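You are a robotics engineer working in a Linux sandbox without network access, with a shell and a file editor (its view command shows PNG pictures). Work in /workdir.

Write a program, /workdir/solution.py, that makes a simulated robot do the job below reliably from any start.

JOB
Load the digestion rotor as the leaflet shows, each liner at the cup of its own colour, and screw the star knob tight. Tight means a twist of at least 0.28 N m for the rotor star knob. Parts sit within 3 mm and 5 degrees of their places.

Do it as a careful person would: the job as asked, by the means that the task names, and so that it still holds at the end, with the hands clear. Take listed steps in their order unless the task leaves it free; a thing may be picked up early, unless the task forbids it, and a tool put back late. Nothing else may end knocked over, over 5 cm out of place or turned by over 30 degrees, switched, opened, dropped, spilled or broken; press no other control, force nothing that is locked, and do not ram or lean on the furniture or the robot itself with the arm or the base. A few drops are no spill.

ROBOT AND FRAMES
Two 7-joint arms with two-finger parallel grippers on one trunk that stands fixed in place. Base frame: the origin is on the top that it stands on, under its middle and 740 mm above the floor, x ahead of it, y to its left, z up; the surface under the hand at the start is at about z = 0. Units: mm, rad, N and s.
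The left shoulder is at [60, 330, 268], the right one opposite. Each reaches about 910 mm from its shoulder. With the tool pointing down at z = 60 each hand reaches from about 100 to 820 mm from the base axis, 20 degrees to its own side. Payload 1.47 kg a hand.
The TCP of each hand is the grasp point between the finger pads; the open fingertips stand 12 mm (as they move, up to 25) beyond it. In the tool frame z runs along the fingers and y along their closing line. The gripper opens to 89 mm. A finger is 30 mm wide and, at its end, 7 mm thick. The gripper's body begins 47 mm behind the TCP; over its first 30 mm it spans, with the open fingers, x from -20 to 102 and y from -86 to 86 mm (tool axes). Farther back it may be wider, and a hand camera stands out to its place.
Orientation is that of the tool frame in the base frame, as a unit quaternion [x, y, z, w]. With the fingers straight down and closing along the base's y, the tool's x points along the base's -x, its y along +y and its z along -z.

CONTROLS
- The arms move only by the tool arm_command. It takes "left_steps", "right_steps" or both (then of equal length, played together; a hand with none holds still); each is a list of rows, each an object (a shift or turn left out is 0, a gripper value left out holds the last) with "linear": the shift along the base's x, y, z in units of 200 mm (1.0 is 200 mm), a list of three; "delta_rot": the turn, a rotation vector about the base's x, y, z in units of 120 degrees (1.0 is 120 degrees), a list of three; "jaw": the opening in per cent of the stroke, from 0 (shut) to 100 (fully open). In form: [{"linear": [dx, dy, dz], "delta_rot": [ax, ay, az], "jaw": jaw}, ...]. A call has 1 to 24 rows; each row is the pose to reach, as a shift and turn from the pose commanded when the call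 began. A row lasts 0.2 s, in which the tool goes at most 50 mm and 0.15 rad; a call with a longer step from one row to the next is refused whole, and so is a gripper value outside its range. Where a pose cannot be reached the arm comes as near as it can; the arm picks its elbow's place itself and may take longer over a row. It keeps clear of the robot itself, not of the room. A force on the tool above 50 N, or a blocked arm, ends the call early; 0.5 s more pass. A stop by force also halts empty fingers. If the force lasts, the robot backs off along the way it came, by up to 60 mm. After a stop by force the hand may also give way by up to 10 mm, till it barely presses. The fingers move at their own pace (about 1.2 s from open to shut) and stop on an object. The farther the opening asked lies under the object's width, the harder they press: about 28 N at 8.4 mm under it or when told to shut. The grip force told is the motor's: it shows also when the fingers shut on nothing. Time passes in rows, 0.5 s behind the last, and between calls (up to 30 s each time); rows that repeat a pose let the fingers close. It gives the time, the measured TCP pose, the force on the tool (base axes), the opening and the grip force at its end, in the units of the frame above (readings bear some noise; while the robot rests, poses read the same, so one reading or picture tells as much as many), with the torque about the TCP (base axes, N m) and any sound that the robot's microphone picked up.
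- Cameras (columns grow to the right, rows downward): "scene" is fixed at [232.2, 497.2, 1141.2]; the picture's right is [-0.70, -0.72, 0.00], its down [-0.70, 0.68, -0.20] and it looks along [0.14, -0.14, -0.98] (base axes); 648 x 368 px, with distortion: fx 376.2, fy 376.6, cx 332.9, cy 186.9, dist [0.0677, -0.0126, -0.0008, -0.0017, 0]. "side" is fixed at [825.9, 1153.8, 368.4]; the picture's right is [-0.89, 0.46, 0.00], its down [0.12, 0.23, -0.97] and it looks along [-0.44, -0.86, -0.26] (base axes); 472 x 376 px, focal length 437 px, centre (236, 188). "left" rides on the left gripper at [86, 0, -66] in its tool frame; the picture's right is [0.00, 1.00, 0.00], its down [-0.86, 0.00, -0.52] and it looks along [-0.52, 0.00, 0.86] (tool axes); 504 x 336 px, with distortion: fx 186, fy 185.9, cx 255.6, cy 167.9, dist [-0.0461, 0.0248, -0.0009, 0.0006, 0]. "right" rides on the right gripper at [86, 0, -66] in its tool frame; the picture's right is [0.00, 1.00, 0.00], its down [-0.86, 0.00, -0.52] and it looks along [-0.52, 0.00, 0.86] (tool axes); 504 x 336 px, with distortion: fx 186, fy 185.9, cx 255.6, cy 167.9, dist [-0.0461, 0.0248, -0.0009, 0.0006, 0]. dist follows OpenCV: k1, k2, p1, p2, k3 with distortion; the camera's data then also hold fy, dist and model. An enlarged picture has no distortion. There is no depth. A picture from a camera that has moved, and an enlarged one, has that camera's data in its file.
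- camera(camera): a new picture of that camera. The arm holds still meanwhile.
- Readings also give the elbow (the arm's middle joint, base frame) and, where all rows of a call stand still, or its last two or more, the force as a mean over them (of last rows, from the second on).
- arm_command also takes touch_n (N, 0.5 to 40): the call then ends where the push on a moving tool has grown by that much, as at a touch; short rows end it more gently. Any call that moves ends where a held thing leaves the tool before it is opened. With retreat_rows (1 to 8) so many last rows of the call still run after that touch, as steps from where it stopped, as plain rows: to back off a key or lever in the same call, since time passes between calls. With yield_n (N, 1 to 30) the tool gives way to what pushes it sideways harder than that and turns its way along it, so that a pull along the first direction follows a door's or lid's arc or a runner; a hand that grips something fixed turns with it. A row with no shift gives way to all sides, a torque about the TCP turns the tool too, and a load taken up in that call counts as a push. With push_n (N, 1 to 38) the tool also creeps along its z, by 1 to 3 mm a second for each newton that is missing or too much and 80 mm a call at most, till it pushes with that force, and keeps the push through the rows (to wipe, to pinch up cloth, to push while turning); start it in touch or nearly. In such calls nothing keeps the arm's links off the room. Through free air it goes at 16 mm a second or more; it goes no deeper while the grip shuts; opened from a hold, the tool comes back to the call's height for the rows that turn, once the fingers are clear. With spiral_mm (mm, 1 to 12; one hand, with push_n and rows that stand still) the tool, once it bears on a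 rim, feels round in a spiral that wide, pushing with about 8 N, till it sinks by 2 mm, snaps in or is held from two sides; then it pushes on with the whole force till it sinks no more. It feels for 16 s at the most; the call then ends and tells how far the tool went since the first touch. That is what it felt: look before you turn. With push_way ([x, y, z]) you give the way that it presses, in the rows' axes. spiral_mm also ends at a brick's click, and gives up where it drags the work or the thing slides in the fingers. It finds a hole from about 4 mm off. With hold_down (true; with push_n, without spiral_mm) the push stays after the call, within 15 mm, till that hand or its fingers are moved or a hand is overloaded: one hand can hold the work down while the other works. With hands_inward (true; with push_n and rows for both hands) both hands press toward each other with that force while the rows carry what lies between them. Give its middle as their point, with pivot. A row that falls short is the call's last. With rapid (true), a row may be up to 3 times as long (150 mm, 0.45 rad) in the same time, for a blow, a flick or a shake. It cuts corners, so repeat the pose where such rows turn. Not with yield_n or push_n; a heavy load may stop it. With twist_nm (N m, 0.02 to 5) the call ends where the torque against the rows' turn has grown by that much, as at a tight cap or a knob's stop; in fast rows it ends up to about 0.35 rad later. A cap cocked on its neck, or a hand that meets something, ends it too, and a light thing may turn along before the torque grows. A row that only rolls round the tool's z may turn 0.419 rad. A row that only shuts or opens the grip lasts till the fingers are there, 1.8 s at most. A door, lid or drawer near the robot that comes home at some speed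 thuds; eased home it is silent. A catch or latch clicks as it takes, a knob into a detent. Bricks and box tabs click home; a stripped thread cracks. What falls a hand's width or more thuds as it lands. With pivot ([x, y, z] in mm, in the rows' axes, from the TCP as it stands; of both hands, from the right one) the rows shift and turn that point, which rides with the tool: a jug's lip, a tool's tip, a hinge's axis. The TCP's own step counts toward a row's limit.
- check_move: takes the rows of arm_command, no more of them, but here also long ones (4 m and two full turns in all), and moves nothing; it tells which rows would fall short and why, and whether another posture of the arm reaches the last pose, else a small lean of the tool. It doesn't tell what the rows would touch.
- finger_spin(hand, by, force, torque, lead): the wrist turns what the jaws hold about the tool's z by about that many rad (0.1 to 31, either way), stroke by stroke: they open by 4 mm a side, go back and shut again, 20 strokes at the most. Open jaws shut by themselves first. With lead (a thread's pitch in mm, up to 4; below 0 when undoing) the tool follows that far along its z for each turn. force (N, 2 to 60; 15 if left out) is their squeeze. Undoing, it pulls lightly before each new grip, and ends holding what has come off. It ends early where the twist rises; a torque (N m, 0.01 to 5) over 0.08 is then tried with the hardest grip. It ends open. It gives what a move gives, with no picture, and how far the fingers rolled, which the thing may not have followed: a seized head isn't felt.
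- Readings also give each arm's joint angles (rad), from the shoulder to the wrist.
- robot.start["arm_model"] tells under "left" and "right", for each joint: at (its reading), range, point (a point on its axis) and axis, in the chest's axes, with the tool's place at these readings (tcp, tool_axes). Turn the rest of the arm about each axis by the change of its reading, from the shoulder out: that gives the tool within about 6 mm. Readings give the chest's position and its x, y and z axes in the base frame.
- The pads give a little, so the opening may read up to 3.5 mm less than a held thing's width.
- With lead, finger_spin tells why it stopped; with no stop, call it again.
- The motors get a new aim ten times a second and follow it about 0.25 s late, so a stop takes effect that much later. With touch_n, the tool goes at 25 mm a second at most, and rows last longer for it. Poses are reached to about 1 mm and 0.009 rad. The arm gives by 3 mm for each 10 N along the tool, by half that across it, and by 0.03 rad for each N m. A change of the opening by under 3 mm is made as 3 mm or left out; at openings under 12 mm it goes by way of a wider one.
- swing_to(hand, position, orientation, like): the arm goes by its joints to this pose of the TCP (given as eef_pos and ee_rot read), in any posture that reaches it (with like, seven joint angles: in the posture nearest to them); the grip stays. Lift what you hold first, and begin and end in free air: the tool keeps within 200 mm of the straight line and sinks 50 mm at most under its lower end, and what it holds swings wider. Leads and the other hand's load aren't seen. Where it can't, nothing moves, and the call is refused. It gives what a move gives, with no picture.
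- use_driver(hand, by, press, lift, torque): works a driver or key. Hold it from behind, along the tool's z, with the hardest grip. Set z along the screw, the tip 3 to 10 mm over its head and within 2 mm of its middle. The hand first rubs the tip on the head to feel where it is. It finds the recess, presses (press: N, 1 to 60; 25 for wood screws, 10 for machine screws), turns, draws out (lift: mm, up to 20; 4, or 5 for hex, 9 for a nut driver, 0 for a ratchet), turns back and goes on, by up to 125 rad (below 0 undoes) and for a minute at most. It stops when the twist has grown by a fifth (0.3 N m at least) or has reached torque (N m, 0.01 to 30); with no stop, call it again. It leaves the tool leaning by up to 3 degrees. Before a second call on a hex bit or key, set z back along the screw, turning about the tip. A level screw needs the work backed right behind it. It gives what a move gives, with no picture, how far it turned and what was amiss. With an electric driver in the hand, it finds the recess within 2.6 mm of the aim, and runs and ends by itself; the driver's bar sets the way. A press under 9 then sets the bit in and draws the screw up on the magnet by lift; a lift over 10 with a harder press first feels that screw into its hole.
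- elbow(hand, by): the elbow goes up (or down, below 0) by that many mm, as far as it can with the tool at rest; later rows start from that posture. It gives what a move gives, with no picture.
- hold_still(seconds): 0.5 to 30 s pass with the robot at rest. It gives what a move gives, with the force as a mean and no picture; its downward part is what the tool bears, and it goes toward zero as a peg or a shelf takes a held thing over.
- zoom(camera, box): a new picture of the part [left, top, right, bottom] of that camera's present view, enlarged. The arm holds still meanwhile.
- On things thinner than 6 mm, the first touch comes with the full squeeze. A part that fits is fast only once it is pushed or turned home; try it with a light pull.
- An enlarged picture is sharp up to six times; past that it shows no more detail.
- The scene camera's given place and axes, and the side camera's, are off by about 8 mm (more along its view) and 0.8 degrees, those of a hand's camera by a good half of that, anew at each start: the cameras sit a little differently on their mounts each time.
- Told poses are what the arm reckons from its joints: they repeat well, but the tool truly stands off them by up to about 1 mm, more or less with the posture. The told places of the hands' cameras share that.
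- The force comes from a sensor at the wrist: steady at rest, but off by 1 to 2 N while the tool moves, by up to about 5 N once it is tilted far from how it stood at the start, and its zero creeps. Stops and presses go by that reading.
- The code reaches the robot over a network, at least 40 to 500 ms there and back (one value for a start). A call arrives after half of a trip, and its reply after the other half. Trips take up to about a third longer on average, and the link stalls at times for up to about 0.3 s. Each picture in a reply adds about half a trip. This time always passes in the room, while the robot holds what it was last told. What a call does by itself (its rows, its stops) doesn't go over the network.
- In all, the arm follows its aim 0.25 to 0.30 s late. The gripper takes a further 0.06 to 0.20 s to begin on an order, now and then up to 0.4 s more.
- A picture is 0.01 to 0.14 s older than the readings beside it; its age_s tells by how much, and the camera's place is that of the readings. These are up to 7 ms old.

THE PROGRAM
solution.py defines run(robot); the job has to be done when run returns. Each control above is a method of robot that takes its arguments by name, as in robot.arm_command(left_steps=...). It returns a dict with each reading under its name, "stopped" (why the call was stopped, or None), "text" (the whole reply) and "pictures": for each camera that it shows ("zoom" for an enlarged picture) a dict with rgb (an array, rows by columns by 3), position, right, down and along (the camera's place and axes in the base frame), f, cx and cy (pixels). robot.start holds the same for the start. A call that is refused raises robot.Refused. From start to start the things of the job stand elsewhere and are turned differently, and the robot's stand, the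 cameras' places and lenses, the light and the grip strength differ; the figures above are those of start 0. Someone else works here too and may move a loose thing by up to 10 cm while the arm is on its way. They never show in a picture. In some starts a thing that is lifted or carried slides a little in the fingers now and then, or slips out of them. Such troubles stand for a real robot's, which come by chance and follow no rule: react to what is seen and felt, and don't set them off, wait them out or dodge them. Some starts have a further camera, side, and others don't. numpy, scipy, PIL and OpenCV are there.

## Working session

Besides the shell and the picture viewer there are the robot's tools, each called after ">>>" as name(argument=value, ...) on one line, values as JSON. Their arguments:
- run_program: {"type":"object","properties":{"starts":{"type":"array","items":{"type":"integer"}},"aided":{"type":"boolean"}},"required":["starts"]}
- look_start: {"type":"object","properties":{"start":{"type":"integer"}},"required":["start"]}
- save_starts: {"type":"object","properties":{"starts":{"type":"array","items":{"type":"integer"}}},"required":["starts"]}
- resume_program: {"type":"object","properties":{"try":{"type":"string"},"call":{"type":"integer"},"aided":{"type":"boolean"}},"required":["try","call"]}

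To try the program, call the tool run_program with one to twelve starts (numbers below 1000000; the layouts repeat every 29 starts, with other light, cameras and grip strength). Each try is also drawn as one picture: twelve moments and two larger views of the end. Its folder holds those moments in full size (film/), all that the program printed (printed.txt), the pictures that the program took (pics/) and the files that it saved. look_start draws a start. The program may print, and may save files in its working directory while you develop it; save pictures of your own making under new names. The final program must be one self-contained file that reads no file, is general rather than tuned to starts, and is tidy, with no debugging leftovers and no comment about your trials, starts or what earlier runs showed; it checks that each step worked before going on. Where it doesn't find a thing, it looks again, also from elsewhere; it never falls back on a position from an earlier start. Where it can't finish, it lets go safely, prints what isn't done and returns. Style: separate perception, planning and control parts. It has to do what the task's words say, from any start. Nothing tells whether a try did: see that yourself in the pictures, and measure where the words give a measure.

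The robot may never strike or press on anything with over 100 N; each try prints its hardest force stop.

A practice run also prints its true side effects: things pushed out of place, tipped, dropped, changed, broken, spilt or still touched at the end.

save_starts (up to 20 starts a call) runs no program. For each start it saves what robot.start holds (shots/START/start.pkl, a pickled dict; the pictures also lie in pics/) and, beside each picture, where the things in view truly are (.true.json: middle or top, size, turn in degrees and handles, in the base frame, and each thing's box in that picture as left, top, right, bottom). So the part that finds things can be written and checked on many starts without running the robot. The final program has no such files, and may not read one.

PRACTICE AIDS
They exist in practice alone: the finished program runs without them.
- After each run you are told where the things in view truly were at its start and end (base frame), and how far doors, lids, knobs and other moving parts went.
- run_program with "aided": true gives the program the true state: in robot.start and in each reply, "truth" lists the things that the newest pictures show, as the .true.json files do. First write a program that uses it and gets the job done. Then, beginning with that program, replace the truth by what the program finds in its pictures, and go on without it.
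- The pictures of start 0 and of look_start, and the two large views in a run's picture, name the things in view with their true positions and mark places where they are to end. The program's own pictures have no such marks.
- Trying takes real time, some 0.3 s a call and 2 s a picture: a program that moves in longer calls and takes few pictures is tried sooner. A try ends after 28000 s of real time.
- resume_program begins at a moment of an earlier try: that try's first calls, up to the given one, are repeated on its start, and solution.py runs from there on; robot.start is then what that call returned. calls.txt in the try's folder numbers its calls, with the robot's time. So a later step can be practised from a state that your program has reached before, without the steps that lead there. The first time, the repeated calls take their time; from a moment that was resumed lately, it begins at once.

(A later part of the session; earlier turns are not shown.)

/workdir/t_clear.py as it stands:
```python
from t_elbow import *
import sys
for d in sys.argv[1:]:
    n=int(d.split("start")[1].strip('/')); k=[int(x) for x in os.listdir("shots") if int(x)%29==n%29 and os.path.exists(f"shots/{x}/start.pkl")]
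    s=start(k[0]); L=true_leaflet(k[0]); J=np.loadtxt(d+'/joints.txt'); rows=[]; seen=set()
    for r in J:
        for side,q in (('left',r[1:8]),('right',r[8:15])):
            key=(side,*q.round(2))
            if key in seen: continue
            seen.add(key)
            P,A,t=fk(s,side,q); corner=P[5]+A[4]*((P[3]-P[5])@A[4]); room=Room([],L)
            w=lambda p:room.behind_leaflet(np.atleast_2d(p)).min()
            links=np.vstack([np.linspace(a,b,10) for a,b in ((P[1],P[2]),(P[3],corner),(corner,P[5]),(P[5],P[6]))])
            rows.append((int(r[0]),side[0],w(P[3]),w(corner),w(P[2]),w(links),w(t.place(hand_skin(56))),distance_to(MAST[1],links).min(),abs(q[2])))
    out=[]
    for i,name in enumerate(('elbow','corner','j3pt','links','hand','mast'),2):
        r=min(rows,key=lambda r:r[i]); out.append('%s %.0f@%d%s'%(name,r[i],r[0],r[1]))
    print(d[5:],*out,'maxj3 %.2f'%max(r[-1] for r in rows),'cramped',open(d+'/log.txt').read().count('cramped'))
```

>>> run_program(starts=[262,263,264,268,272,276,277,278,283,284,286,288])

```text
start 262: the program ran to its end; ended at 918 s after 455 calls; force stops 0; side effects: none; picture: runs/062_start262/film.png
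truly, at the start (base frame, mm): digestion rotor middle [335.0, 193.0, 84.0], turned -132.0 degrees; pressure sleeve middle [496.0, 238.0, 42.0], turned -4.0 degrees; red banded liner middle [236.0, -89.0, 52.0], turned 44.0 degrees; liner lid middle [356.0, 376.0, 14.0], turned 165.0 degrees; pressure sleeve middle [533.0, 303.0, 42.0], turned -30.0 degrees; yellow banded liner middle [215.0, 96.0, 52.0], turned -148.0 degrees; liner lid middle [438.0, 307.0, 14.0], turned -30.0 degrees; pressure sleeve middle [542.0, 187.0, 42.0], turned 139.0 degrees; green banded liner middle [123.0, 57.0, 52.0], turned -40.0 degrees; liner lid middle [390.0, 59.0, 14.0], turned 121.0 degrees; pressure sleeve middle [337.0, 451.0, 42.0], turned -69.0 degrees; blue banded liner middle [114.0, 133.0, 52.0], turned -116.0 degrees; liner lid middle [153.0, 222.0, 14.0], turned 66.0 degrees; rotor clamping cross middle [479.0, 631.0, 15.0], turned 141.0 degrees; rotor star knob middle [241.0, 17.0, 11.0], turned 155.0 degrees; leaflet middle [546.0, -8.0, 133.0], turned -135.0 degrees
truly, at the end (base frame, mm): digestion rotor middle [335.0, 193.0, 84.0], turned -132.0 degrees; pressure sleeve middle [392.0, 196.0, 56.0], turned 8.0 degrees; red banded liner middle [334.0, 250.0, 66.0], turned 164.0 degrees; liner lid middle [338.0, 137.0, 124.0], turned 117.0 degrees; pressure sleeve middle [338.0, 137.0, 56.0], turned -98.0 degrees; yellow banded liner middle [279.0, 190.0, 66.0], turned 126.0 degrees; liner lid middle [333.0, 250.0, 124.0], turned -18.0 degrees; pressure sleeve middle [279.0, 190.0, 56.0], turned -108.0 degrees; green banded liner middle [339.0, 137.0, 66.0], turned -18.0 degrees; liner lid middle [279.0, 190.0, 124.0], turned 4.0 degrees; pressure sleeve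 middle [333.0, 250.0, 56.0], turned -7.0 degrees; blue banded liner middle [391.0, 196.0, 66.0], turned -64.0 degrees; liner lid middle [392.0, 196.0, 124.0], turned 89.0 degrees; rotor clamping cross middle [336.0, 194.0, 138.0], turned 48.0 degrees; rotor star knob middle [335.0, 193.0, 164.0], turned -143.0 degrees
The rotor is loaded and the knob tightened to 0.46 N m.
real 624 s, cpu 46 s, calls 455

start 263: the program ran to its end; ended at 694 s after 451 calls; force stops 0; side effects: none; picture: runs/062_start263/film.png
truly, at the start (base frame, mm): digestion rotor middle [339.0, 198.0, 84.0], turned -135.0 degrees; pressure sleeve middle [267.0, 48.0, 42.0], turned 168.0 degrees; red banded liner middle [271.0, -95.0, 52.0], turned 158.0 degrees; liner lid middle [272.0, 341.0, 14.0], turned 38.0 degrees; pressure sleeve middle [301.0, 503.0, 42.0], turned -25.0 degrees; yellow banded liner middle [217.0, 104.0, 52.0], turned -4.0 degrees; liner lid middle [507.0, 274.0, 14.0], turned 132.0 degrees; pressure sleeve middle [445.0, 303.0, 42.0], turned -81.0 degrees; green banded liner middle [317.0, -45.0, 52.0], turned 24.0 degrees; liner lid middle [163.0, 254.0, 14.0], turned -144.0 degrees; pressure sleeve middle [526.0, 426.0, 42.0], turned 159.0 degrees; blue banded liner middle [106.0, 193.0, 52.0], turned -5.0 degrees; liner lid middle [24.0, -95.0, 14.0], turned 34.0 degrees; rotor clamping cross middle [721.0, 415.0, 15.0], turned 31.0 degrees; rotor star knob middle [142.0, -45.0, 11.0], turned -79.0 degrees; leaflet middle [558.0, 2.0, 133.0], turned -134.0 degrees
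truly, at the end (base frame, mm): digestion rotor middle [339.0, 198.0, 84.0], turned -135.0 degrees; pressure sleeve middle [339.0, 141.0, 56.0], turned 107.0 degrees; red banded liner middle [340.0, 254.0, 66.0], turned -99.0 degrees; liner lid middle [340.0, 254.0, 124.0], turned 58.0 degrees; pressure sleeve middle [396.0, 198.0, 56.0], turned -86.0 degrees; yellow banded liner middle [283.0, 197.0, 66.0], turned -98.0 degrees; liner lid middle [283.0, 197.0, 124.0], turned 11.0 degrees; pressure sleeve middle [340.0, 254.0, 56.0], turned 8.0 degrees; green banded liner middle [339.0, 141.0, 66.0], turned 46.0 degrees; liner lid middle [396.0, 197.0, 124.0], turned -104.0 degrees; pressure sleeve middle [283.0, 197.0, 56.0], turned -3.0 degrees; blue banded liner middle [396.0, 198.0, 66.0], turned 46.0 degrees; liner lid middle [339.0, 141.0, 124.0], turned 43.0 degrees; rotor clamping cross middle [340.0, 198.0, 138.0], turned 45.0 degrees; rotor star knob middle [339.0, 198.0, 164.0], turned -26.0 degrees
The rotor is loaded and the knob tightened to 0.50 N m.
real 530 s, cpu 42 s, calls 451

start 264: the program ran to its end; ended at 733 s after 453 calls; force stops 0; side effects: none; picture: runs/062_start264/film.png
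truly, at the start (base frame, mm): digestion rotor middle [339.0, 198.0, 84.0], turned -135.0 degrees; pressure sleeve middle [319.0, 436.0, 42.0], turned 86.0 degrees; red banded liner middle [193.0, -14.0, 52.0], turned 94.0 degrees; liner lid middle [399.0, 346.0, 14.0], turned 152.0 degrees; pressure sleeve middle [387.0, 481.0, 42.0], turned -102.0 degrees; yellow banded liner middle [269.0, 50.0, 52.0], turned 16.0 degrees; liner lid middle [142.0, 196.0, 14.0], turned 92.0 degrees; pressure sleeve middle [487.0, 340.0, 42.0], turned -98.0 degrees; green banded liner middle [335.0, 18.0, 52.0], turned 132.0 degrees; liner lid middle [396.0, 51.0, 14.0], turned 94.0 degrees; pressure sleeve middle [523.0, 266.0, 42.0], turned -66.0 degrees; blue banded liner middle [161.0, 68.0, 52.0], turned 166.0 degrees; liner lid middle [457.0, 116.0, 14.0], turned -74.0 degrees; rotor clamping cross middle [631.0, 401.0, 15.0], turned -18.0 degrees; rotor star knob middle [107.0, -77.0, 11.0], turned -36.0 degrees; leaflet middle [540.0, -17.0, 133.0], turned -133.0 degrees
truly, at the end (base frame, mm): digestion rotor middle [339.0, 198.0, 84.0], turned -135.0 degrees; pressure sleeve middle [395.0, 198.0, 56.0], turned 66.0 degrees; red banded liner middle [339.0, 254.0, 66.0], turned -136.0 degrees; liner lid middle [340.0, 142.0, 124.0], turned 122.0 degrees; pressure sleeve middle [340.0, 142.0, 56.0], turned 139.0 degrees; yellow banded liner middle [283.0, 198.0, 66.0], turned -72.0 degrees; liner lid middle [396.0, 198.0, 124.0], turned 131.0 degrees; pressure sleeve middle [339.0, 254.0, 56.0], turned -9.0 degrees; green banded liner middle [340.0, 142.0, 66.0], turned 124.0 degrees; liner lid middle [283.0, 198.0, 124.0], turned -6.0 degrees; pressure sleeve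 middle [283.0, 198.0, 56.0], turned 164.0 degrees; blue banded liner middle [396.0, 198.0, 66.0], turned -145.0 degrees; liner lid middle [339.0, 254.0, 124.0], turned -65.0 degrees; rotor clamping cross middle [340.0, 198.0, 138.0], turned -45.0 degrees; rotor star knob middle [339.0, 198.0, 164.0], turned 24.0 degrees
The rotor is loaded and the knob tightened to 0.51 N m.
real 549 s, cpu 40 s, calls 453

start 268: the program ran to its end; ended at 934 s after 530 calls; force stops 0; side effects: none; picture: runs/062_start268/film.png
truly, at the start (base frame, mm): digestion rotor middle [316.0, 218.0, 84.0], turned -134.0 degrees; pressure sleeve middle [475.0, 258.0, 42.0], turned -18.0 degrees; red banded liner middle [244.0, -77.0, 52.0], turned -40.0 degrees; liner lid middle [144.0, 202.0, 14.0], turned 0.0 degrees; pressure sleeve middle [495.0, 583.0, 42.0], turned 145.0 degrees; yellow banded liner middle [398.0, 52.0, 52.0], turned -145.0 degrees; liner lid middle [564.0, 216.0, 14.0], turned -47.0 degrees; pressure sleeve middle [526.0, 378.0, 42.0], turned -127.0 degrees; green banded liner middle [268.0, 60.0, 52.0], turned -161.0 degrees; liner lid middle [453.0, 359.0, 14.0], turned -137.0 degrees; pressure sleeve middle [297.0, 415.0, 42.0], turned 116.0 degrees; blue banded liner middle [210.0, 23.0, 52.0], turned -2.0 degrees; liner lid middle [19.0, 174.0, 14.0], turned 29.0 degrees; rotor clamping cross middle [636.0, 459.0, 15.0], turned -139.0 degrees; rotor star knob middle [160.0, 97.0, 11.0], turned 82.0 degrees; leaflet middle [591.0, 27.0, 133.0], turned -133.0 degrees
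truly, at the end (base frame, mm): 
sleeve at the green cup: a move was stopped: stopped in row 5 (left hand): the held thing left the tool; the commanded pose is now the measured one
lid at the green cup: a move was stopped: stopped in row 6 (left hand): the held thing left the tool; the commanded pose is now the measured one
cross: a move was stopped: stopped in row 6 (left hand): the held thing left the tool; the commanded pose is now the measured one
The rotor is loaded and the knob tightened to 0.45 N m.
real 644 s, cpu 53 s, calls 530

start 272: the program ran to its end; ended at 769 s after 453 calls; force stops 0; side effects: none; picture: runs/062_start272/film.png
truly, at the start (base frame, mm): digestion rotor middle [339.0, 173.0, 84.0], turned -136.0 degrees; pressure sleeve middle [519.0, 282.0, 42.0], turned -72.0 degrees; red banded liner middle [283.0, -123.0, 52.0], turned -7.0 degrees; liner lid middle [413.0, 410.0, 14.0], turned 63.0 degrees; pressure sleeve middle [473.0, 444.0, 42.0], turned -34.0 degrees; yellow banded liner middle [258.0, 58.0, 52.0], turned -120.0 degrees; liner lid middle [193.0, 393.0, 14.0], turned -107.0 degrees; pressure sleeve middle [399.0, 599.0, 42.0], turned 139.0 degrees; green banded liner middle [302.0, -15.0, 52.0], turned 84.0 degrees; liner lid middle [469.0, 225.0, 14.0], turned -36.0 degrees; pressure sleeve middle [449.0, 357.0, 42.0], turned -52.0 degrees; blue banded liner middle [68.0, 70.0, 52.0], turned 94.0 degrees; liner lid middle [45.0, 158.0, 14.0], turned 100.0 degrees; rotor clamping cross middle [635.0, 462.0, 15.0], turned 161.0 degrees; rotor star knob middle [239.0, -71.0, 11.0], turned 163.0 degrees; leaflet middle [562.0, 5.0, 133.0], turned -132.0 degrees
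truly, at the end (base frame, mm): digestion rotor middle [339.0, 173.0, 84.0], turned -136.0 degrees; pressure sleeve middle [340.0, 228.0, 56.0], turned 6.0 degrees; red banded liner middle [341.0, 228.0, 66.0], turned 109.0 degrees; liner lid middle [341.0, 228.0, 124.0], turned 81.0 degrees; pressure sleeve middle [395.0, 172.0, 56.0], turned -56.0 degrees; yellow banded liner middle [284.0, 174.0, 66.0], turned 150.0 degrees; liner lid middle [339.0, 116.0, 124.0], turned -179.0 degrees; pressure sleeve middle [284.0, 174.0, 56.0], turned -53.0 degrees; green banded liner middle [338.0, 116.0, 66.0], turned 84.0 degrees; liner lid middle [284.0, 173.0, 124.0], turned -138.0 degrees; pressure sleeve middle [338.0, 116.0, 56.0], turned -132.0 degrees; blue banded liner middle [395.0, 172.0, 66.0], turned 160.0 degrees; liner lid middle [395.0, 171.0, 124.0], turned 138.0 degrees; rotor clamping cross middle [340.0, 172.0, 138.0], turned 134.0 degrees; rotor star knob middle [339.0, 173.0, 164.0], turned -136.0 degrees
The rotor is loaded and the knob tightened to 0.45 N m.
real 553 s, cpu 41 s, calls 453

start 276: the program ran to its end; ended at 749 s after 469 calls; force stops 0; side effects: none; picture: runs/062_start276/film.png
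truly, at the start (base frame, mm): digestion rotor middle [333.0, 221.0, 84.0], turned -127.0 degrees; pressure sleeve middle [404.0, 86.0, 42.0], turned -74.0 degrees; red banded liner middle [205.0, -49.0, 52.0], turned 38.0 degrees; liner lid middle [555.0, 320.0, 14.0], turned 100.0 degrees; pressure sleeve middle [252.0, 414.0, 42.0], turned 92.0 degrees; yellow banded liner middle [204.0, 88.0, 52.0], turned -155.0 degrees; liner lid middle [429.0, 410.0, 14.0], turned -22.0 degrees; pressure sleeve middle [517.0, 186.0, 42.0], turned -174.0 degrees; green banded liner middle [369.0, 28.0, 52.0], turned -72.0 degrees; liner lid middle [273.0, 11.0, 14.0], turned -88.0 degrees; pressure sleeve middle [632.0, 233.0, 42.0], turned 96.0 degrees; blue banded liner middle [169.0, 6.0, 52.0], turned 77.0 degrees; liner lid middle [156.0, 135.0, 14.0], turned 97.0 degrees; rotor clamping cross middle [489.0, 543.0, 15.0], turned -8.0 degrees; rotor star knob middle [255.0, -130.0, 11.0], turned 113.0 degrees; leaflet middle [529.0, -26.0, 133.0], turned -135.0 degrees
truly, at the end (base frame, mm): digestion rotor middle [333.0, 221.0, 84.0], turned -127.0 degrees; pressure sleeve middle [388.0, 229.0, 56.0], turned -6.0 degrees; red banded liner middle [325.0, 277.0, 66.0], turned 175.0 degrees; liner lid middle [278.0, 213.0, 124.0], turned 8.0 degrees; pressure sleeve middle [341.0, 166.0, 56.0], turned -21.0 degrees; yellow banded liner middle [277.0, 213.0, 66.0], turned 121.0 degrees; liner lid middle [342.0, 165.0, 124.0], turned -64.0 degrees; pressure sleeve middle [325.0, 277.0, 56.0], turned -78.0 degrees; green banded liner middle [342.0, 166.0, 66.0], turned -72.0 degrees; liner lid middle [325.0, 277.0, 124.0], turned -10.0 degrees; pressure sleeve middle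 [278.0, 213.0, 56.0], turned 4.0 degrees; blue banded liner middle [388.0, 229.0, 66.0], turned 139.0 degrees; liner lid middle [389.0, 229.0, 124.0], turned 134.0 degrees; rotor clamping cross middle [334.0, 221.0, 138.0], turned -37.0 degrees; rotor star knob middle [333.0, 221.0, 164.0], turned -130.0 degrees
The rotor is loaded and the knob tightened to 0.46 N m.
real 558 s, cpu 44 s, calls 469

start 277: the program ran to its end; ended at 708 s after 480 calls; force stops 0; side effects: none; picture: runs/062_start277/film.png
truly, at the start (base frame, mm): digestion rotor middle [341.0, 211.0, 84.0], turned -137.0 degrees; pressure sleeve middle [693.0, 246.0, 42.0], turned -31.0 degrees; red banded liner middle [245.0, -77.0, 52.0], turned 136.0 degrees; liner lid middle [398.0, 334.0, 14.0], turned -139.0 degrees; pressure sleeve middle [574.0, 246.0, 42.0], turned 144.0 degrees; yellow banded liner middle [100.0, 171.0, 52.0], turned -64.0 degrees; liner lid middle [603.0, 356.0, 14.0], turned -76.0 degrees; pressure sleeve middle [633.0, 431.0, 42.0], turned 99.0 degrees; green banded liner middle [370.0, 42.0, 52.0], turned -135.0 degrees; liner lid middle [221.0, 356.0, 14.0], turned -173.0 degrees; pressure sleeve middle [263.0, 434.0, 42.0], turned 97.0 degrees; blue banded liner middle [228.0, 100.0, 52.0], turned -117.0 degrees; liner lid middle [297.0, -17.0, 14.0], turned 28.0 degrees; rotor clamping cross middle [497.0, 562.0, 15.0], turned 86.0 degrees; rotor star knob middle [132.0, -91.0, 11.0], turned -158.0 degrees; leaflet middle [531.0, -16.0, 133.0], turned -134.0 degrees
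truly, at the end (base frame, mm): digestion rotor middle [340.0, 211.0, 84.0], turned -137.0 degrees; pressure sleeve middle [342.0, 267.0, 56.0], turned -3.0 degrees; red banded liner middle [342.0, 267.0, 66.0], turned -175.0 degrees; liner lid middle [339.0, 154.0, 124.0], turned 169.0 degrees; pressure sleeve middle [284.0, 212.0, 56.0], turned 14.0 degrees; yellow banded liner middle [284.0, 212.0, 66.0], turned -141.0 degrees; liner lid middle [342.0, 267.0, 124.0], turned -48.0 degrees; pressure sleeve middle [397.0, 209.0, 56.0], turned 72.0 degrees; green banded liner middle [339.0, 155.0, 66.0], turned -147.0 degrees; liner lid middle [397.0, 209.0, 124.0], turned 155.0 degrees; pressure sleeve middle [339.0, 155.0, 56.0], turned -25.0 degrees; blue banded liner middle [397.0, 208.0, 66.0], turned -77.0 degrees; liner lid middle [284.0, 212.0, 124.0], turned -15.0 degrees; rotor clamping cross middle [341.0, 210.0, 138.0], turned 43.0 degrees; rotor star knob middle [340.0, 211.0, 164.0], turned -116.0 degrees
sleeve at the blue cup: a move was stopped: stopped in row 4 (left hand): the held thing left the tool; the commanded pose is now the measured one
cross: a move was stopped: stopped in row 6 (left hand): the held thing left the tool; the commanded pose is now the measured one
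The rotor is loaded and the knob tightened to 0.46 N m.
real 528 s, cpu 45 s, calls 480

start 278: the program ran to its end; ended at 1367 s after 799 calls; force stops 0; side effects: none; picture: runs/062_start278/film.png
truly, at the start (base frame, mm): digestion rotor middle [339.0, 222.0, 84.0], turned 47.0 degrees; pressure sleeve middle [479.0, 278.0, 42.0], turned -89.0 degrees; red banded liner middle [196.0, -38.0, 52.0], turned -152.0 degrees; liner lid middle [476.0, 488.0, 14.0], turned -13.0 degrees; pressure sleeve middle [559.0, 305.0, 42.0], turned -72.0 degrees; yellow banded liner middle [254.0, 29.0, 52.0], turned -20.0 degrees; liner lid middle [582.0, 504.0, 14.0], turned -139.0 degrees; pressure sleeve middle [475.0, 161.0, 42.0], turned 101.0 degrees; green banded liner middle [320.0, 0.0, 52.0], turned -5.0 degrees; liner lid middle [417.0, 87.0, 14.0], turned -85.0 degrees; pressure sleeve middle [533.0, 203.0, 42.0], turned -146.0 degrees; blue banded liner middle [302.0, 64.0, 52.0], turned 34.0 degrees; liner lid middle [266.0, -119.0, 14.0], turned -134.0 degrees; rotor clamping cross middle [711.0, 440.0, 15.0], turned 4.0 degrees; rotor star knob middle [125.0, -3.0, 11.0], turned -91.0 degrees; leaflet middle [523.0, -25.0, 133.0], turned -135.0 degrees
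truly, at the end (base frame, mm): digestion rotor middle [339.0, 222.0, 84.0], turned 47.0 degrees; pressure sleeve middle [283.0, 220.0, 56.0], turned 133.0 degrees; red banded liner middle [341.0, 166.0, 66.0], turned -130.0 degrees; liner lid middle [337.0, 278.0, 124.0], turned 10.0 degrees; pressure sleeve middle [341.0, 166.0, 56.0], turned -150.0 degrees; yellow banded liner middle [395.0, 223.0, 66.0], turned 28.0 degrees; liner lid middle [341.0, 166.0, 124.0], turned 173.0 degrees; pressure sleeve middle [395.0, 223.0, 56.0], turned 105.0 degrees; green banded liner middle [337.0, 278.0, 66.0], turned -108.0 degrees; liner lid middle [283.0, 220.0, 124.0], turned 160.0 degrees; pressure sleeve middle [337.0, 278.0, 56.0], turned -59.0 degrees; blue banded liner middle [283.0, 220.0, 66.0], turned -4.0 degrees; liner lid middle [395.0, 223.0, 124.0], turned -2.0 degrees; rotor clamping cross middle [339.0, 222.0, 138.0], turned -43.0 degrees; rotor star knob middle [339.0, 222.0, 164.0], turned 132.0 degrees
liner at the green cup: a move was stopped: stopped in row 5 (left hand): the held thing left the tool; the commanded pose is now the measured one
liner at the green cup: the part is no longer where it was
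liner at the green cup: the part has slid in the fingers
liner at the green cup: the part has left the fingers
knob: a move was stopped: stopped in row 7 (left hand): the held thing left the tool; the commanded pose is now the measured one
knob: a move was stopped: stopped in row 10 (left hand): the held thing left the tool; the commanded pose is now the measured one
knob: the part is no longer where it was
The rotor is loaded and the knob tightened to 0.47 N m.
real 1025 s, cpu 222 s, calls 799

start 283: the program ran to its end; ended at 1050 s after 648 calls; force stops 0; side effects: none; picture: runs/062_start283/film.png
truly, at the start (base frame, mm): digestion rotor middle [302.0, 165.0, 84.0], turned -130.0 degrees; pressure sleeve middle [502.0, 366.0, 42.0], turned -24.0 degrees; red banded liner middle [112.0, -46.0, 52.0], turned 135.0 degrees; liner lid middle [638.0, 314.0, 14.0], turned 20.0 degrees; pressure sleeve middle [404.0, 59.0, 42.0], turned -46.0 degrees; yellow banded liner middle [131.0, 136.0, 52.0], turned 179.0 degrees; liner lid middle [381.0, 388.0, 14.0], turned 87.0 degrees; pressure sleeve middle [289.0, 459.0, 42.0], turned -160.0 degrees; green banded liner middle [210.0, -20.0, 52.0], turned 154.0 degrees; liner lid middle [347.0, 10.0, 14.0], turned -16.0 degrees; pressure sleeve middle [394.0, 292.0, 42.0], turned -116.0 degrees; blue banded liner middle [49.0, 115.0, 52.0], turned -179.0 degrees; liner lid middle [217.0, 298.0, 14.0], turned 103.0 degrees; rotor clamping cross middle [601.0, 457.0, 15.0], turned -27.0 degrees; rotor star knob middle [163.0, -95.0, 11.0], turned -150.0 degrees; leaflet middle [500.0, -54.0, 133.0], turned -135.0 degrees
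truly, at the end (base frame, mm): digestion rotor middle [302.0, 164.0, 84.0], turned -131.0 degrees; pressure sleeve middle [358.0, 169.0, 56.0], turned -51.0 degrees; red banded liner middle [298.0, 220.0, 66.0], turned -101.0 degrees; liner lid middle [298.0, 220.0, 124.0], turned 49.0 degrees; pressure sleeve middle [246.0, 161.0, 56.0], turned 165.0 degrees; yellow banded liner middle [246.0, 161.0, 66.0], turned 118.0 degrees; liner lid middle [306.0, 108.0, 124.0], turned 34.0 degrees; pressure sleeve middle [306.0, 108.0, 56.0], turned 115.0 degrees; green banded liner middle [306.0, 108.0, 66.0], turned 156.0 degrees; liner lid middle [246.0, 161.0, 124.0], turned -21.0 degrees; pressure sleeve middle [298.0, 220.0, 56.0], turned -31.0 degrees; blue banded liner middle [359.0, 169.0, 66.0], turned -30.0 degrees; liner lid middle [358.0, 169.0, 124.0], turned 57.0 degrees; rotor clamping cross middle [303.0, 165.0, 138.0], turned -41.0 degrees; rotor star knob middle [302.0, 164.0, 164.0], turned -81.0 degrees
liner at the blue cup: a move was stopped: stopped in row 4 (left hand): the held thing left the tool; the commanded pose is now the measured one
liner at the blue cup: a move was stopped: stopped in row 6 (left hand): the held thing left the tool; the commanded pose is now the measured one
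liner at the blue cup: the part has slid in the fingers
The rotor is loaded and the knob tightened to 0.45 N m.
real 765 s, cpu 95 s, calls 648

start 284: the program ran to its end; ended at 854 s after 392 calls; force stops 0; side effects: none; picture: runs/062_start284/film.png
truly, at the start (base frame, mm): digestion rotor middle [339.0, 198.0, 84.0], turned -135.0 degrees; pressure sleeve middle [256.0, 494.0, 42.0], turned -125.0 degrees; red banded liner middle [256.0, -88.0, 52.0], turned -51.0 degrees; liner lid middle [463.0, 385.0, 14.0], turned 34.0 degrees; pressure sleeve middle [567.0, 301.0, 42.0], turned 121.0 degrees; yellow banded liner middle [158.0, 127.0, 52.0], turned 168.0 degrees; liner lid middle [162.0, 278.0, 14.0], turned -41.0 degrees; pressure sleeve middle [643.0, 441.0, 42.0], turned -62.0 degrees; green banded liner middle [258.0, 14.0, 52.0], turned 144.0 degrees; liner lid middle [376.0, 413.0, 14.0], turned -23.0 degrees; pressure sleeve middle [492.0, 163.0, 42.0], turned 169.0 degrees; blue banded liner middle [68.0, 57.0, 52.0], turned 61.0 degrees; liner lid middle [392.0, 57.0, 14.0], turned -126.0 degrees; rotor clamping cross middle [522.0, 561.0, 15.0], turned 47.0 degrees; rotor star knob middle [146.0, -37.0, 11.0], turned -127.0 degrees; leaflet middle [560.0, -1.0, 133.0], turned -134.0 degrees
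truly, at the end (base frame, mm): digestion rotor middle [339.0, 198.0, 84.0], turned -135.0 degrees; pressure sleeve middle [396.0, 198.0, 56.0], turned -175.0 degrees; red banded liner middle [340.0, 254.0, 66.0], turned -2.0 degrees; liner lid middle [463.0, 385.0, 14.0], turned 34.0 degrees; pressure sleeve middle [339.0, 141.0, 56.0], turned 41.0 degrees; yellow banded liner middle [283.0, 198.0, 66.0], turned 82.0 degrees; liner lid middle [162.0, 278.0, 14.0], turned -41.0 degrees; pressure sleeve middle [283.0, 198.0, 56.0], turned 137.0 degrees; green banded liner middle [380.0, -227.0, 16.0], turned -48.0 degrees; liner lid middle [376.0, 413.0, 14.0], turned -23.0 degrees; pressure sleeve middle [340.0, 254.0, 56.0], turned -101.0 degrees; blue banded liner middle [68.0, 57.0, 52.0], turned 61.0 degrees; liner lid middle [392.0, 57.0, 14.0], turned -126.0 degrees; rotor clamping cross middle [522.0, 561.0, 15.0], turned 47.0 degrees; rotor star knob middle [145.0, -38.0, 11.0], turned -128.0 degrees
liner at the green cup: a move was stopped: stopped in row 5 (left hand): the held thing left the tool; the commanded pose is now the measured one
liner at the green cup: there is no free way
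liner at the green cup: there is no free way
liner at the green cup: there is no free way
liner at the green cup: there is no free way
liner at the green cup: there is no free way
liner at the green cup: there is no free way
liner at the green cup: there is no free way
liner at the green cup: there is no free way
liner at the green cup: there is no free way
Stopped because 10 tries at one step failed. Not done: liner at the green cup, liner at the blue cup, lid at the yellow cup, lid at the red cup, lid at the green cup, lid at the blue cup, cross, knob, tightening the knob.
real 788 s, cpu 328 s, calls 392

start 286: the program ran to its end; ended at 854 s after 497 calls; force stops 0; side effects: none; picture: runs/062_start286/film.png
truly, at the start (base frame, mm): digestion rotor middle [365.0, 160.0, 84.0], turned 127.0 degrees; pressure sleeve middle [342.0, 377.0, 42.0], turned -62.0 degrees; red banded liner middle [341.0, -144.0, 52.0], turned 20.0 degrees; liner lid middle [689.0, 361.0, 14.0], turned 139.0 degrees; pressure sleeve middle [426.0, 494.0, 42.0], turned -92.0 degrees; yellow banded liner middle [281.0, 40.0, 52.0], turned 148.0 degrees; liner lid middle [286.0, 291.0, 14.0], turned -121.0 degrees; pressure sleeve middle [523.0, 250.0, 42.0], turned -79.0 degrees; green banded liner middle [297.0, -28.0, 52.0], turned -84.0 degrees; liner lid middle [203.0, 112.0, 14.0], turned -121.0 degrees; pressure sleeve middle [447.0, 295.0, 42.0], turned 105.0 degrees; blue banded liner middle [91.0, 163.0, 52.0], turned -121.0 degrees; liner lid middle [156.0, 48.0, 14.0], turned 158.0 degrees; rotor clamping cross middle [552.0, 559.0, 15.0], turned -153.0 degrees; rotor star knob middle [227.0, -136.0, 11.0], turned -41.0 degrees; leaflet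 middle [556.0, 23.0, 133.0], turned -132.0 degrees
truly, at the end (base frame, mm): digestion rotor middle [365.0, 160.0, 84.0], turned 126.0 degrees; pressure sleeve middle [310.0, 168.0, 56.0], turned 128.0 degrees; red banded liner middle [419.0, 152.0, 66.0], turned -29.0 degrees; liner lid middle [373.0, 215.0, 124.0], turned 141.0 degrees; pressure sleeve middle [356.0, 104.0, 56.0], turned 139.0 degrees; yellow banded liner middle [374.0, 216.0, 66.0], turned -102.0 degrees; liner lid middle [420.0, 152.0, 124.0], turned -128.0 degrees; pressure sleeve middle [420.0, 152.0, 56.0], turned -77.0 degrees; green banded liner middle [309.0, 167.0, 66.0], turned 175.0 degrees; liner lid middle [309.0, 167.0, 124.0], turned 174.0 degrees; pressure sleeve middle [374.0, 215.0, 56.0], turned -175.0 degrees; blue banded liner middle [356.0, 104.0, 66.0], turned -121.0 degrees; liner lid middle [357.0, 104.0, 124.0], turned -170.0 degrees; rotor clamping cross middle [365.0, 159.0, 138.0], turned 127.0 degrees; rotor star knob middle [365.0, 160.0, 164.0], turned 69.0 degrees
cross: the part is no longer where it was
The rotor is loaded and the knob tightened to 0.45 N m.
real 640 s, cpu 58 s, calls 497

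start 288: the program ran to its end; ended at 782 s after 470 calls; force stops 0; side effects: none; picture: runs/062_start288/film.png
truly, at the start (base frame, mm): digestion rotor middle [258.0, 253.0, 84.0], turned -42.0 degrees; pressure sleeve middle [475.0, 236.0, 42.0], turned -29.0 degrees; red banded liner middle [205.0, -140.0, 52.0], turned -137.0 degrees; liner lid middle [282.0, 81.0, 14.0], turned -112.0 degrees; pressure sleeve middle [451.0, 405.0, 42.0], turned 83.0 degrees; yellow banded liner middle [180.0, 106.0, 52.0], turned 103.0 degrees; liner lid middle [367.0, 159.0, 14.0], turned -73.0 degrees; pressure sleeve middle [587.0, 252.0, 42.0], turned -141.0 degrees; green banded liner middle [314.0, 14.0, 52.0], turned -71.0 degrees; liner lid middle [458.0, 311.0, 14.0], turned 124.0 degrees; pressure sleeve middle [611.0, 354.0, 42.0], turned -98.0 degrees; blue banded liner middle [62.0, 128.0, 52.0], turned 32.0 degrees; liner lid middle [445.0, 144.0, 14.0], turned -45.0 degrees; rotor clamping cross middle [554.0, 476.0, 15.0], turned 56.0 degrees; rotor star knob middle [207.0, -59.0, 11.0], turned 123.0 degrees; leaflet middle [550.0, -21.0, 133.0], turned -136.0 degrees
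truly, at the end (base frame, mm): digestion rotor middle [258.0, 253.0, 84.0], turned -42.0 degrees; pressure sleeve middle [255.0, 309.0, 56.0], turned 45.0 degrees; red banded liner middle [202.0, 250.0, 66.0], turned 148.0 degrees; liner lid middle [262.0, 197.0, 124.0], turned -99.0 degrees; pressure sleeve middle [202.0, 250.0, 56.0], turned -54.0 degrees; yellow banded liner middle [261.0, 196.0, 66.0], turned 105.0 degrees; liner lid middle [202.0, 250.0, 124.0], turned -139.0 degrees; pressure sleeve middle [313.0, 255.0, 56.0], turned -129.0 degrees; green banded liner middle [314.0, 255.0, 66.0], turned -36.0 degrees; liner lid middle [256.0, 309.0, 124.0], turned 158.0 degrees; pressure sleeve middle [261.0, 196.0, 56.0], turned -174.0 degrees; blue banded liner middle [255.0, 309.0, 66.0], turned -173.0 degrees; liner lid middle [314.0, 255.0, 124.0], turned -32.0 degrees; rotor clamping cross middle [258.0, 253.0, 138.0], turned 48.0 degrees; rotor star knob middle [258.0, 253.0, 164.0], turned -177.0 degrees
liner at the blue cup: the way down to the part is not free
The rotor is loaded and the knob tightened to 0.45 N m.
real 614 s, cpu 59 s, calls 470
```

```bash
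cd /workdir; grep -l ARM runs/062*/log.txt; python3 t_clear.py runs/062_start* 2>&1 | tail -13; awk '/lost at/{f=1} f' runs/062_start284/log.txt | cut -c1-190 | grep -v "measure\|pic \|coloured\|fallen?" | head -70
```

```text
062_start262 elbow 220@1r corner 216@1r j3pt 216@1r links 139@5r hand 29@241l mast 147@197l maxj3 0.53 cramped 1
062_start263 elbow 234@1r corner 234@1r j3pt 239@1r links 147@5r hand 35@196l mast 106@284l maxj3 0.94 cramped 1
062_start264 elbow 243@1r corner 243@1r j3pt 249@1r links 143@252l hand 23@252l mast 127@340l maxj3 0.64 cramped 1
062_start268 elbow 254@1r corner 254@1r j3pt 261@1r links 138@306l hand 19@306l mast 108@364l maxj3 0.76 cramped 1
062_start272 elbow 258@1r corner 259@1r j3pt 263@1r links 135@107r hand 38@166l mast 105@211l maxj3 0.67 cramped 3
062_start276 elbow 215@1r corner 214@1r j3pt 216@1r links 96@73l hand 18@367l mast 148@61l maxj3 0.58 cramped 1
062_start277 elbow 229@1r corner 230@1r j3pt 232@1r links 107@78l hand 22@237l mast 154@374l maxj3 0.61 cramped 1
062_start278 elbow 217@604r corner 213@585r j3pt 203@585r links 85@284l hand 9@191l mast 126@485l maxj3 0.94 cramped 8
062_start283 elbow 162@283r corner 180@283r j3pt 132@283r links 109@325l hand 16@325l mast 23@395l maxj3 1.32 cramped 7
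062_start284 elbow 238@1r corner 237@1r j3pt 247@1r links 148@71l hand 31@71l mast 209@140l maxj3 0.59 cramped 1
062_start286 elbow 227@258r corner 227@259r j3pt 218@258r links 86@240r hand 25@240r mast 165@319l maxj3 0.68 cramped 5
062_start288 elbow 208@2r corner 203@2r j3pt 203@2r links 144@466r hand 40@313l mast 121@178l maxj3 0.75 cramped 1
191 lost at [256.64  13.45 120.45] 22.00
194 arrived left [ 1.05 -0.37 -0.03  2.14 -0.01  1.36 -2.19] 
197 found liner [446.24  27.98  16.  ] 90.00 0.16 None False True 0.00
198 found liner [435.87  49.33  16.  ] 90.00 0.27 None False True 0.00
199 arrived left [ 0.81 -0.37  0.17  2.14  0.07  1.36 -0.81] 
201 found liner [347.97 299.86  51.99] 0.00 0.24 None True True 
203 found liner [244.85 183.42  53.08] 76.67 0.06 None False True 0.94
204 arrived left [ 0.59 -0.4   0.35  2.14  0.13  1.38  0.62] 
206 found liner [82.68 53.54 51.98] 0.00 0.32 None False False 
209 found liner [365.59 -36.68  16.  ] 90.00 0.31 None False True 0.00
210 found liner [81.21 87.15 16.  ] 90.00 0.16 None False True 0.00
211 found liner [211.37 242.08  16.  ] 90.00 0.12 None False True 0.00
213     [call 213 elbow] None 
213 elbow raised 70.00 45.76 [ 0.57 -0.4   0.36  2.14  0.14  1.38  2.06]
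213 arrived left [ 0.57 -0.4   0.36  2.14  0.14  1.38  2.06] 
216 found liner [454.01  41.81  16.  ] 90.00 0.16 None False True 0.00
217 found liner [435.59  46.09  16.  ] 90.00 0.29 None False True 0.00
218 arrived left [ 0.57 -0.39  0.36  2.14  0.14  1.38  2.07] 
221 found liner [456.88  41.49  16.  ] 90.00 0.15 None False True 0.00
222 arrived left [ 0.82 -0.36  0.16  2.13  0.06  1.37  0.7 ] 
224 found liner [82.54 53.71 51.97] 0.00 0.34 None False False 
227 found liner [77.83 88.48 16.  ] 90.00 0.18 None False True 0.00
228 found liner [372.31 -31.16  16.  ] 90.00 0.13 None False True 0.00
229 found liner [211.6  236.11  16.  ] 90.00 0.10 None False True 0.00
230 arrived left [ 1.07 -0.36 -0.04  2.14 -0.01  1.37 -0.74] 
232 found liner [111.85  23.37  51.99] 0.00 0.15 None False True 
233 found liner [348.   299.13  52.  ] 0.00 0.20 None True True 
235 found liner [212.75 205.83  16.  ] 90.00 0.06 None False True 0.00
236 found liner [114.51 248.61  16.  ] 90.00 0.25 None False True 0.83
237 arrived left [ 1.26 -0.37 -0.2   2.14 -0.07  1.37 -2.13] 
240 found liner [446.41  28.64  16.  ] 90.00 0.17 None False True 0.00
242 arrived left [ 1.26 -0.37 -0.2   2.13 -0.07  1.37 -2.13] 
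245 found liner [446.32  28.16  16.  ] 90.00 0.16 None False True 0.00
246 found liner [435.62 185.41  31.51] 71.71 0.26 None False True 0.00
247 found liner [454.21  41.27  16.  ] 90.00 0.15 None False True 0.00
249 arrived left [ 1.04 -0.36 -0.02  2.13 -0.01  1.37 -0.74] 
251 found liner [351.81 295.33  52.  ] 0.00 0.15 None True True 
253 found liner [232.67 190.06  16.  ] 90.00 0.11 None False True 0.00
254 found liner [112.53 243.61  16.  ] 90.00 0.21 None False True 0.90
255 found liner [55.48 68.08 16.  ] 90.00 0.33 None False True 0.74
256 arrived left [ 0.82 -0.37  0.16  2.14  0.06  1.37  0.7 ] 
258 found liner [78.82 54.43 51.97] 0.00 0.33 None False False 
261 found liner [366.76 -35.64  16.  ] 90.00 0.30 None False True 0.00
262 found liner [75.35 88.22 16.  ] 90.00 0.17 None False True 0.00
263 found liner [377.07 -24.79  16.  ] 90.00 0.22 None False True 0.00
264 arrived left [ 0.59 -0.39  0.34  2.13  0.13  1.38  2.07] 
267 found liner [449.14  34.77  16.  ] 90.00 0.21 None False True 0.00
268 arrived left [ 0.35 -0.59  0.07  2.31  0.04  1.42  2.15] 
270 found liner [75.5  66.28 51.94] 0.00 0.24 None False False 
272 found liner [465.92  13.74  16.  ] 90.00 0.40 None False True 0.00
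276 found liner [342.82 119.47  70.95] 37.74 0.29 yellow False True 0.97
277 found liner [167.25  -6.29  48.2 ] 135.26 0.51 None False True 0.74
278 found liner [413.94 181.09  74.62] 42.86 0.31 yellow False True 0.97
279 found liner [413.94 192.68  90.13] 39.76 0.42 None False True 0.98
280 arrived left [ 0.67 -0.59 -0.17  2.3  -0.09  1.43  0.84] 
282 found liner [ 125.78 -332.12   51.98] 0.00 0.15 None False True 
283 found liner [101.68  40.56  52.01] 0.00 0.35 None False True 
286 found liner [405.7  214.77 115.39] 13.45 0.67 None False True 0.98
287 found liner [195.35 270.86  52.68] 148.43 0.69 None True True 0.91
288 found liner [307.08 192.56 161.56] 154.22 0.44 yellow True True 0.93
289 found liner [397.04  79.26  53.97] 155.64 0.72 None True True 0.92
291     [call 291 elbow] None 
291 elbow raised 70.00 77.95 [ 0.92 -0.63 -0.35  2.3  -0.2   1.45 -0.53]
291 arrived left [ 0.92 -0.63 -0.35  2.3  -0.2   1.45 -0.53] 
293 found liner [86.43 62.98 51.99] 0.00 0.24 None True False 
294 found liner [374.68 341.24  51.97] 0.00 0.35 None False True 
295 found liner [145.69  71.96  52.  ] 0.00 0.21 None False True 
297 found liner [361.67 134.71 109.21] 18.18 0.68 green False True 0.98
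298 found liner [294.49 170.71 172.12] 153.95 0.45 None True True 0.95
300 found liner [348.84 125.44 124.4 ] 11.77 0.57 green False True 0.98
```

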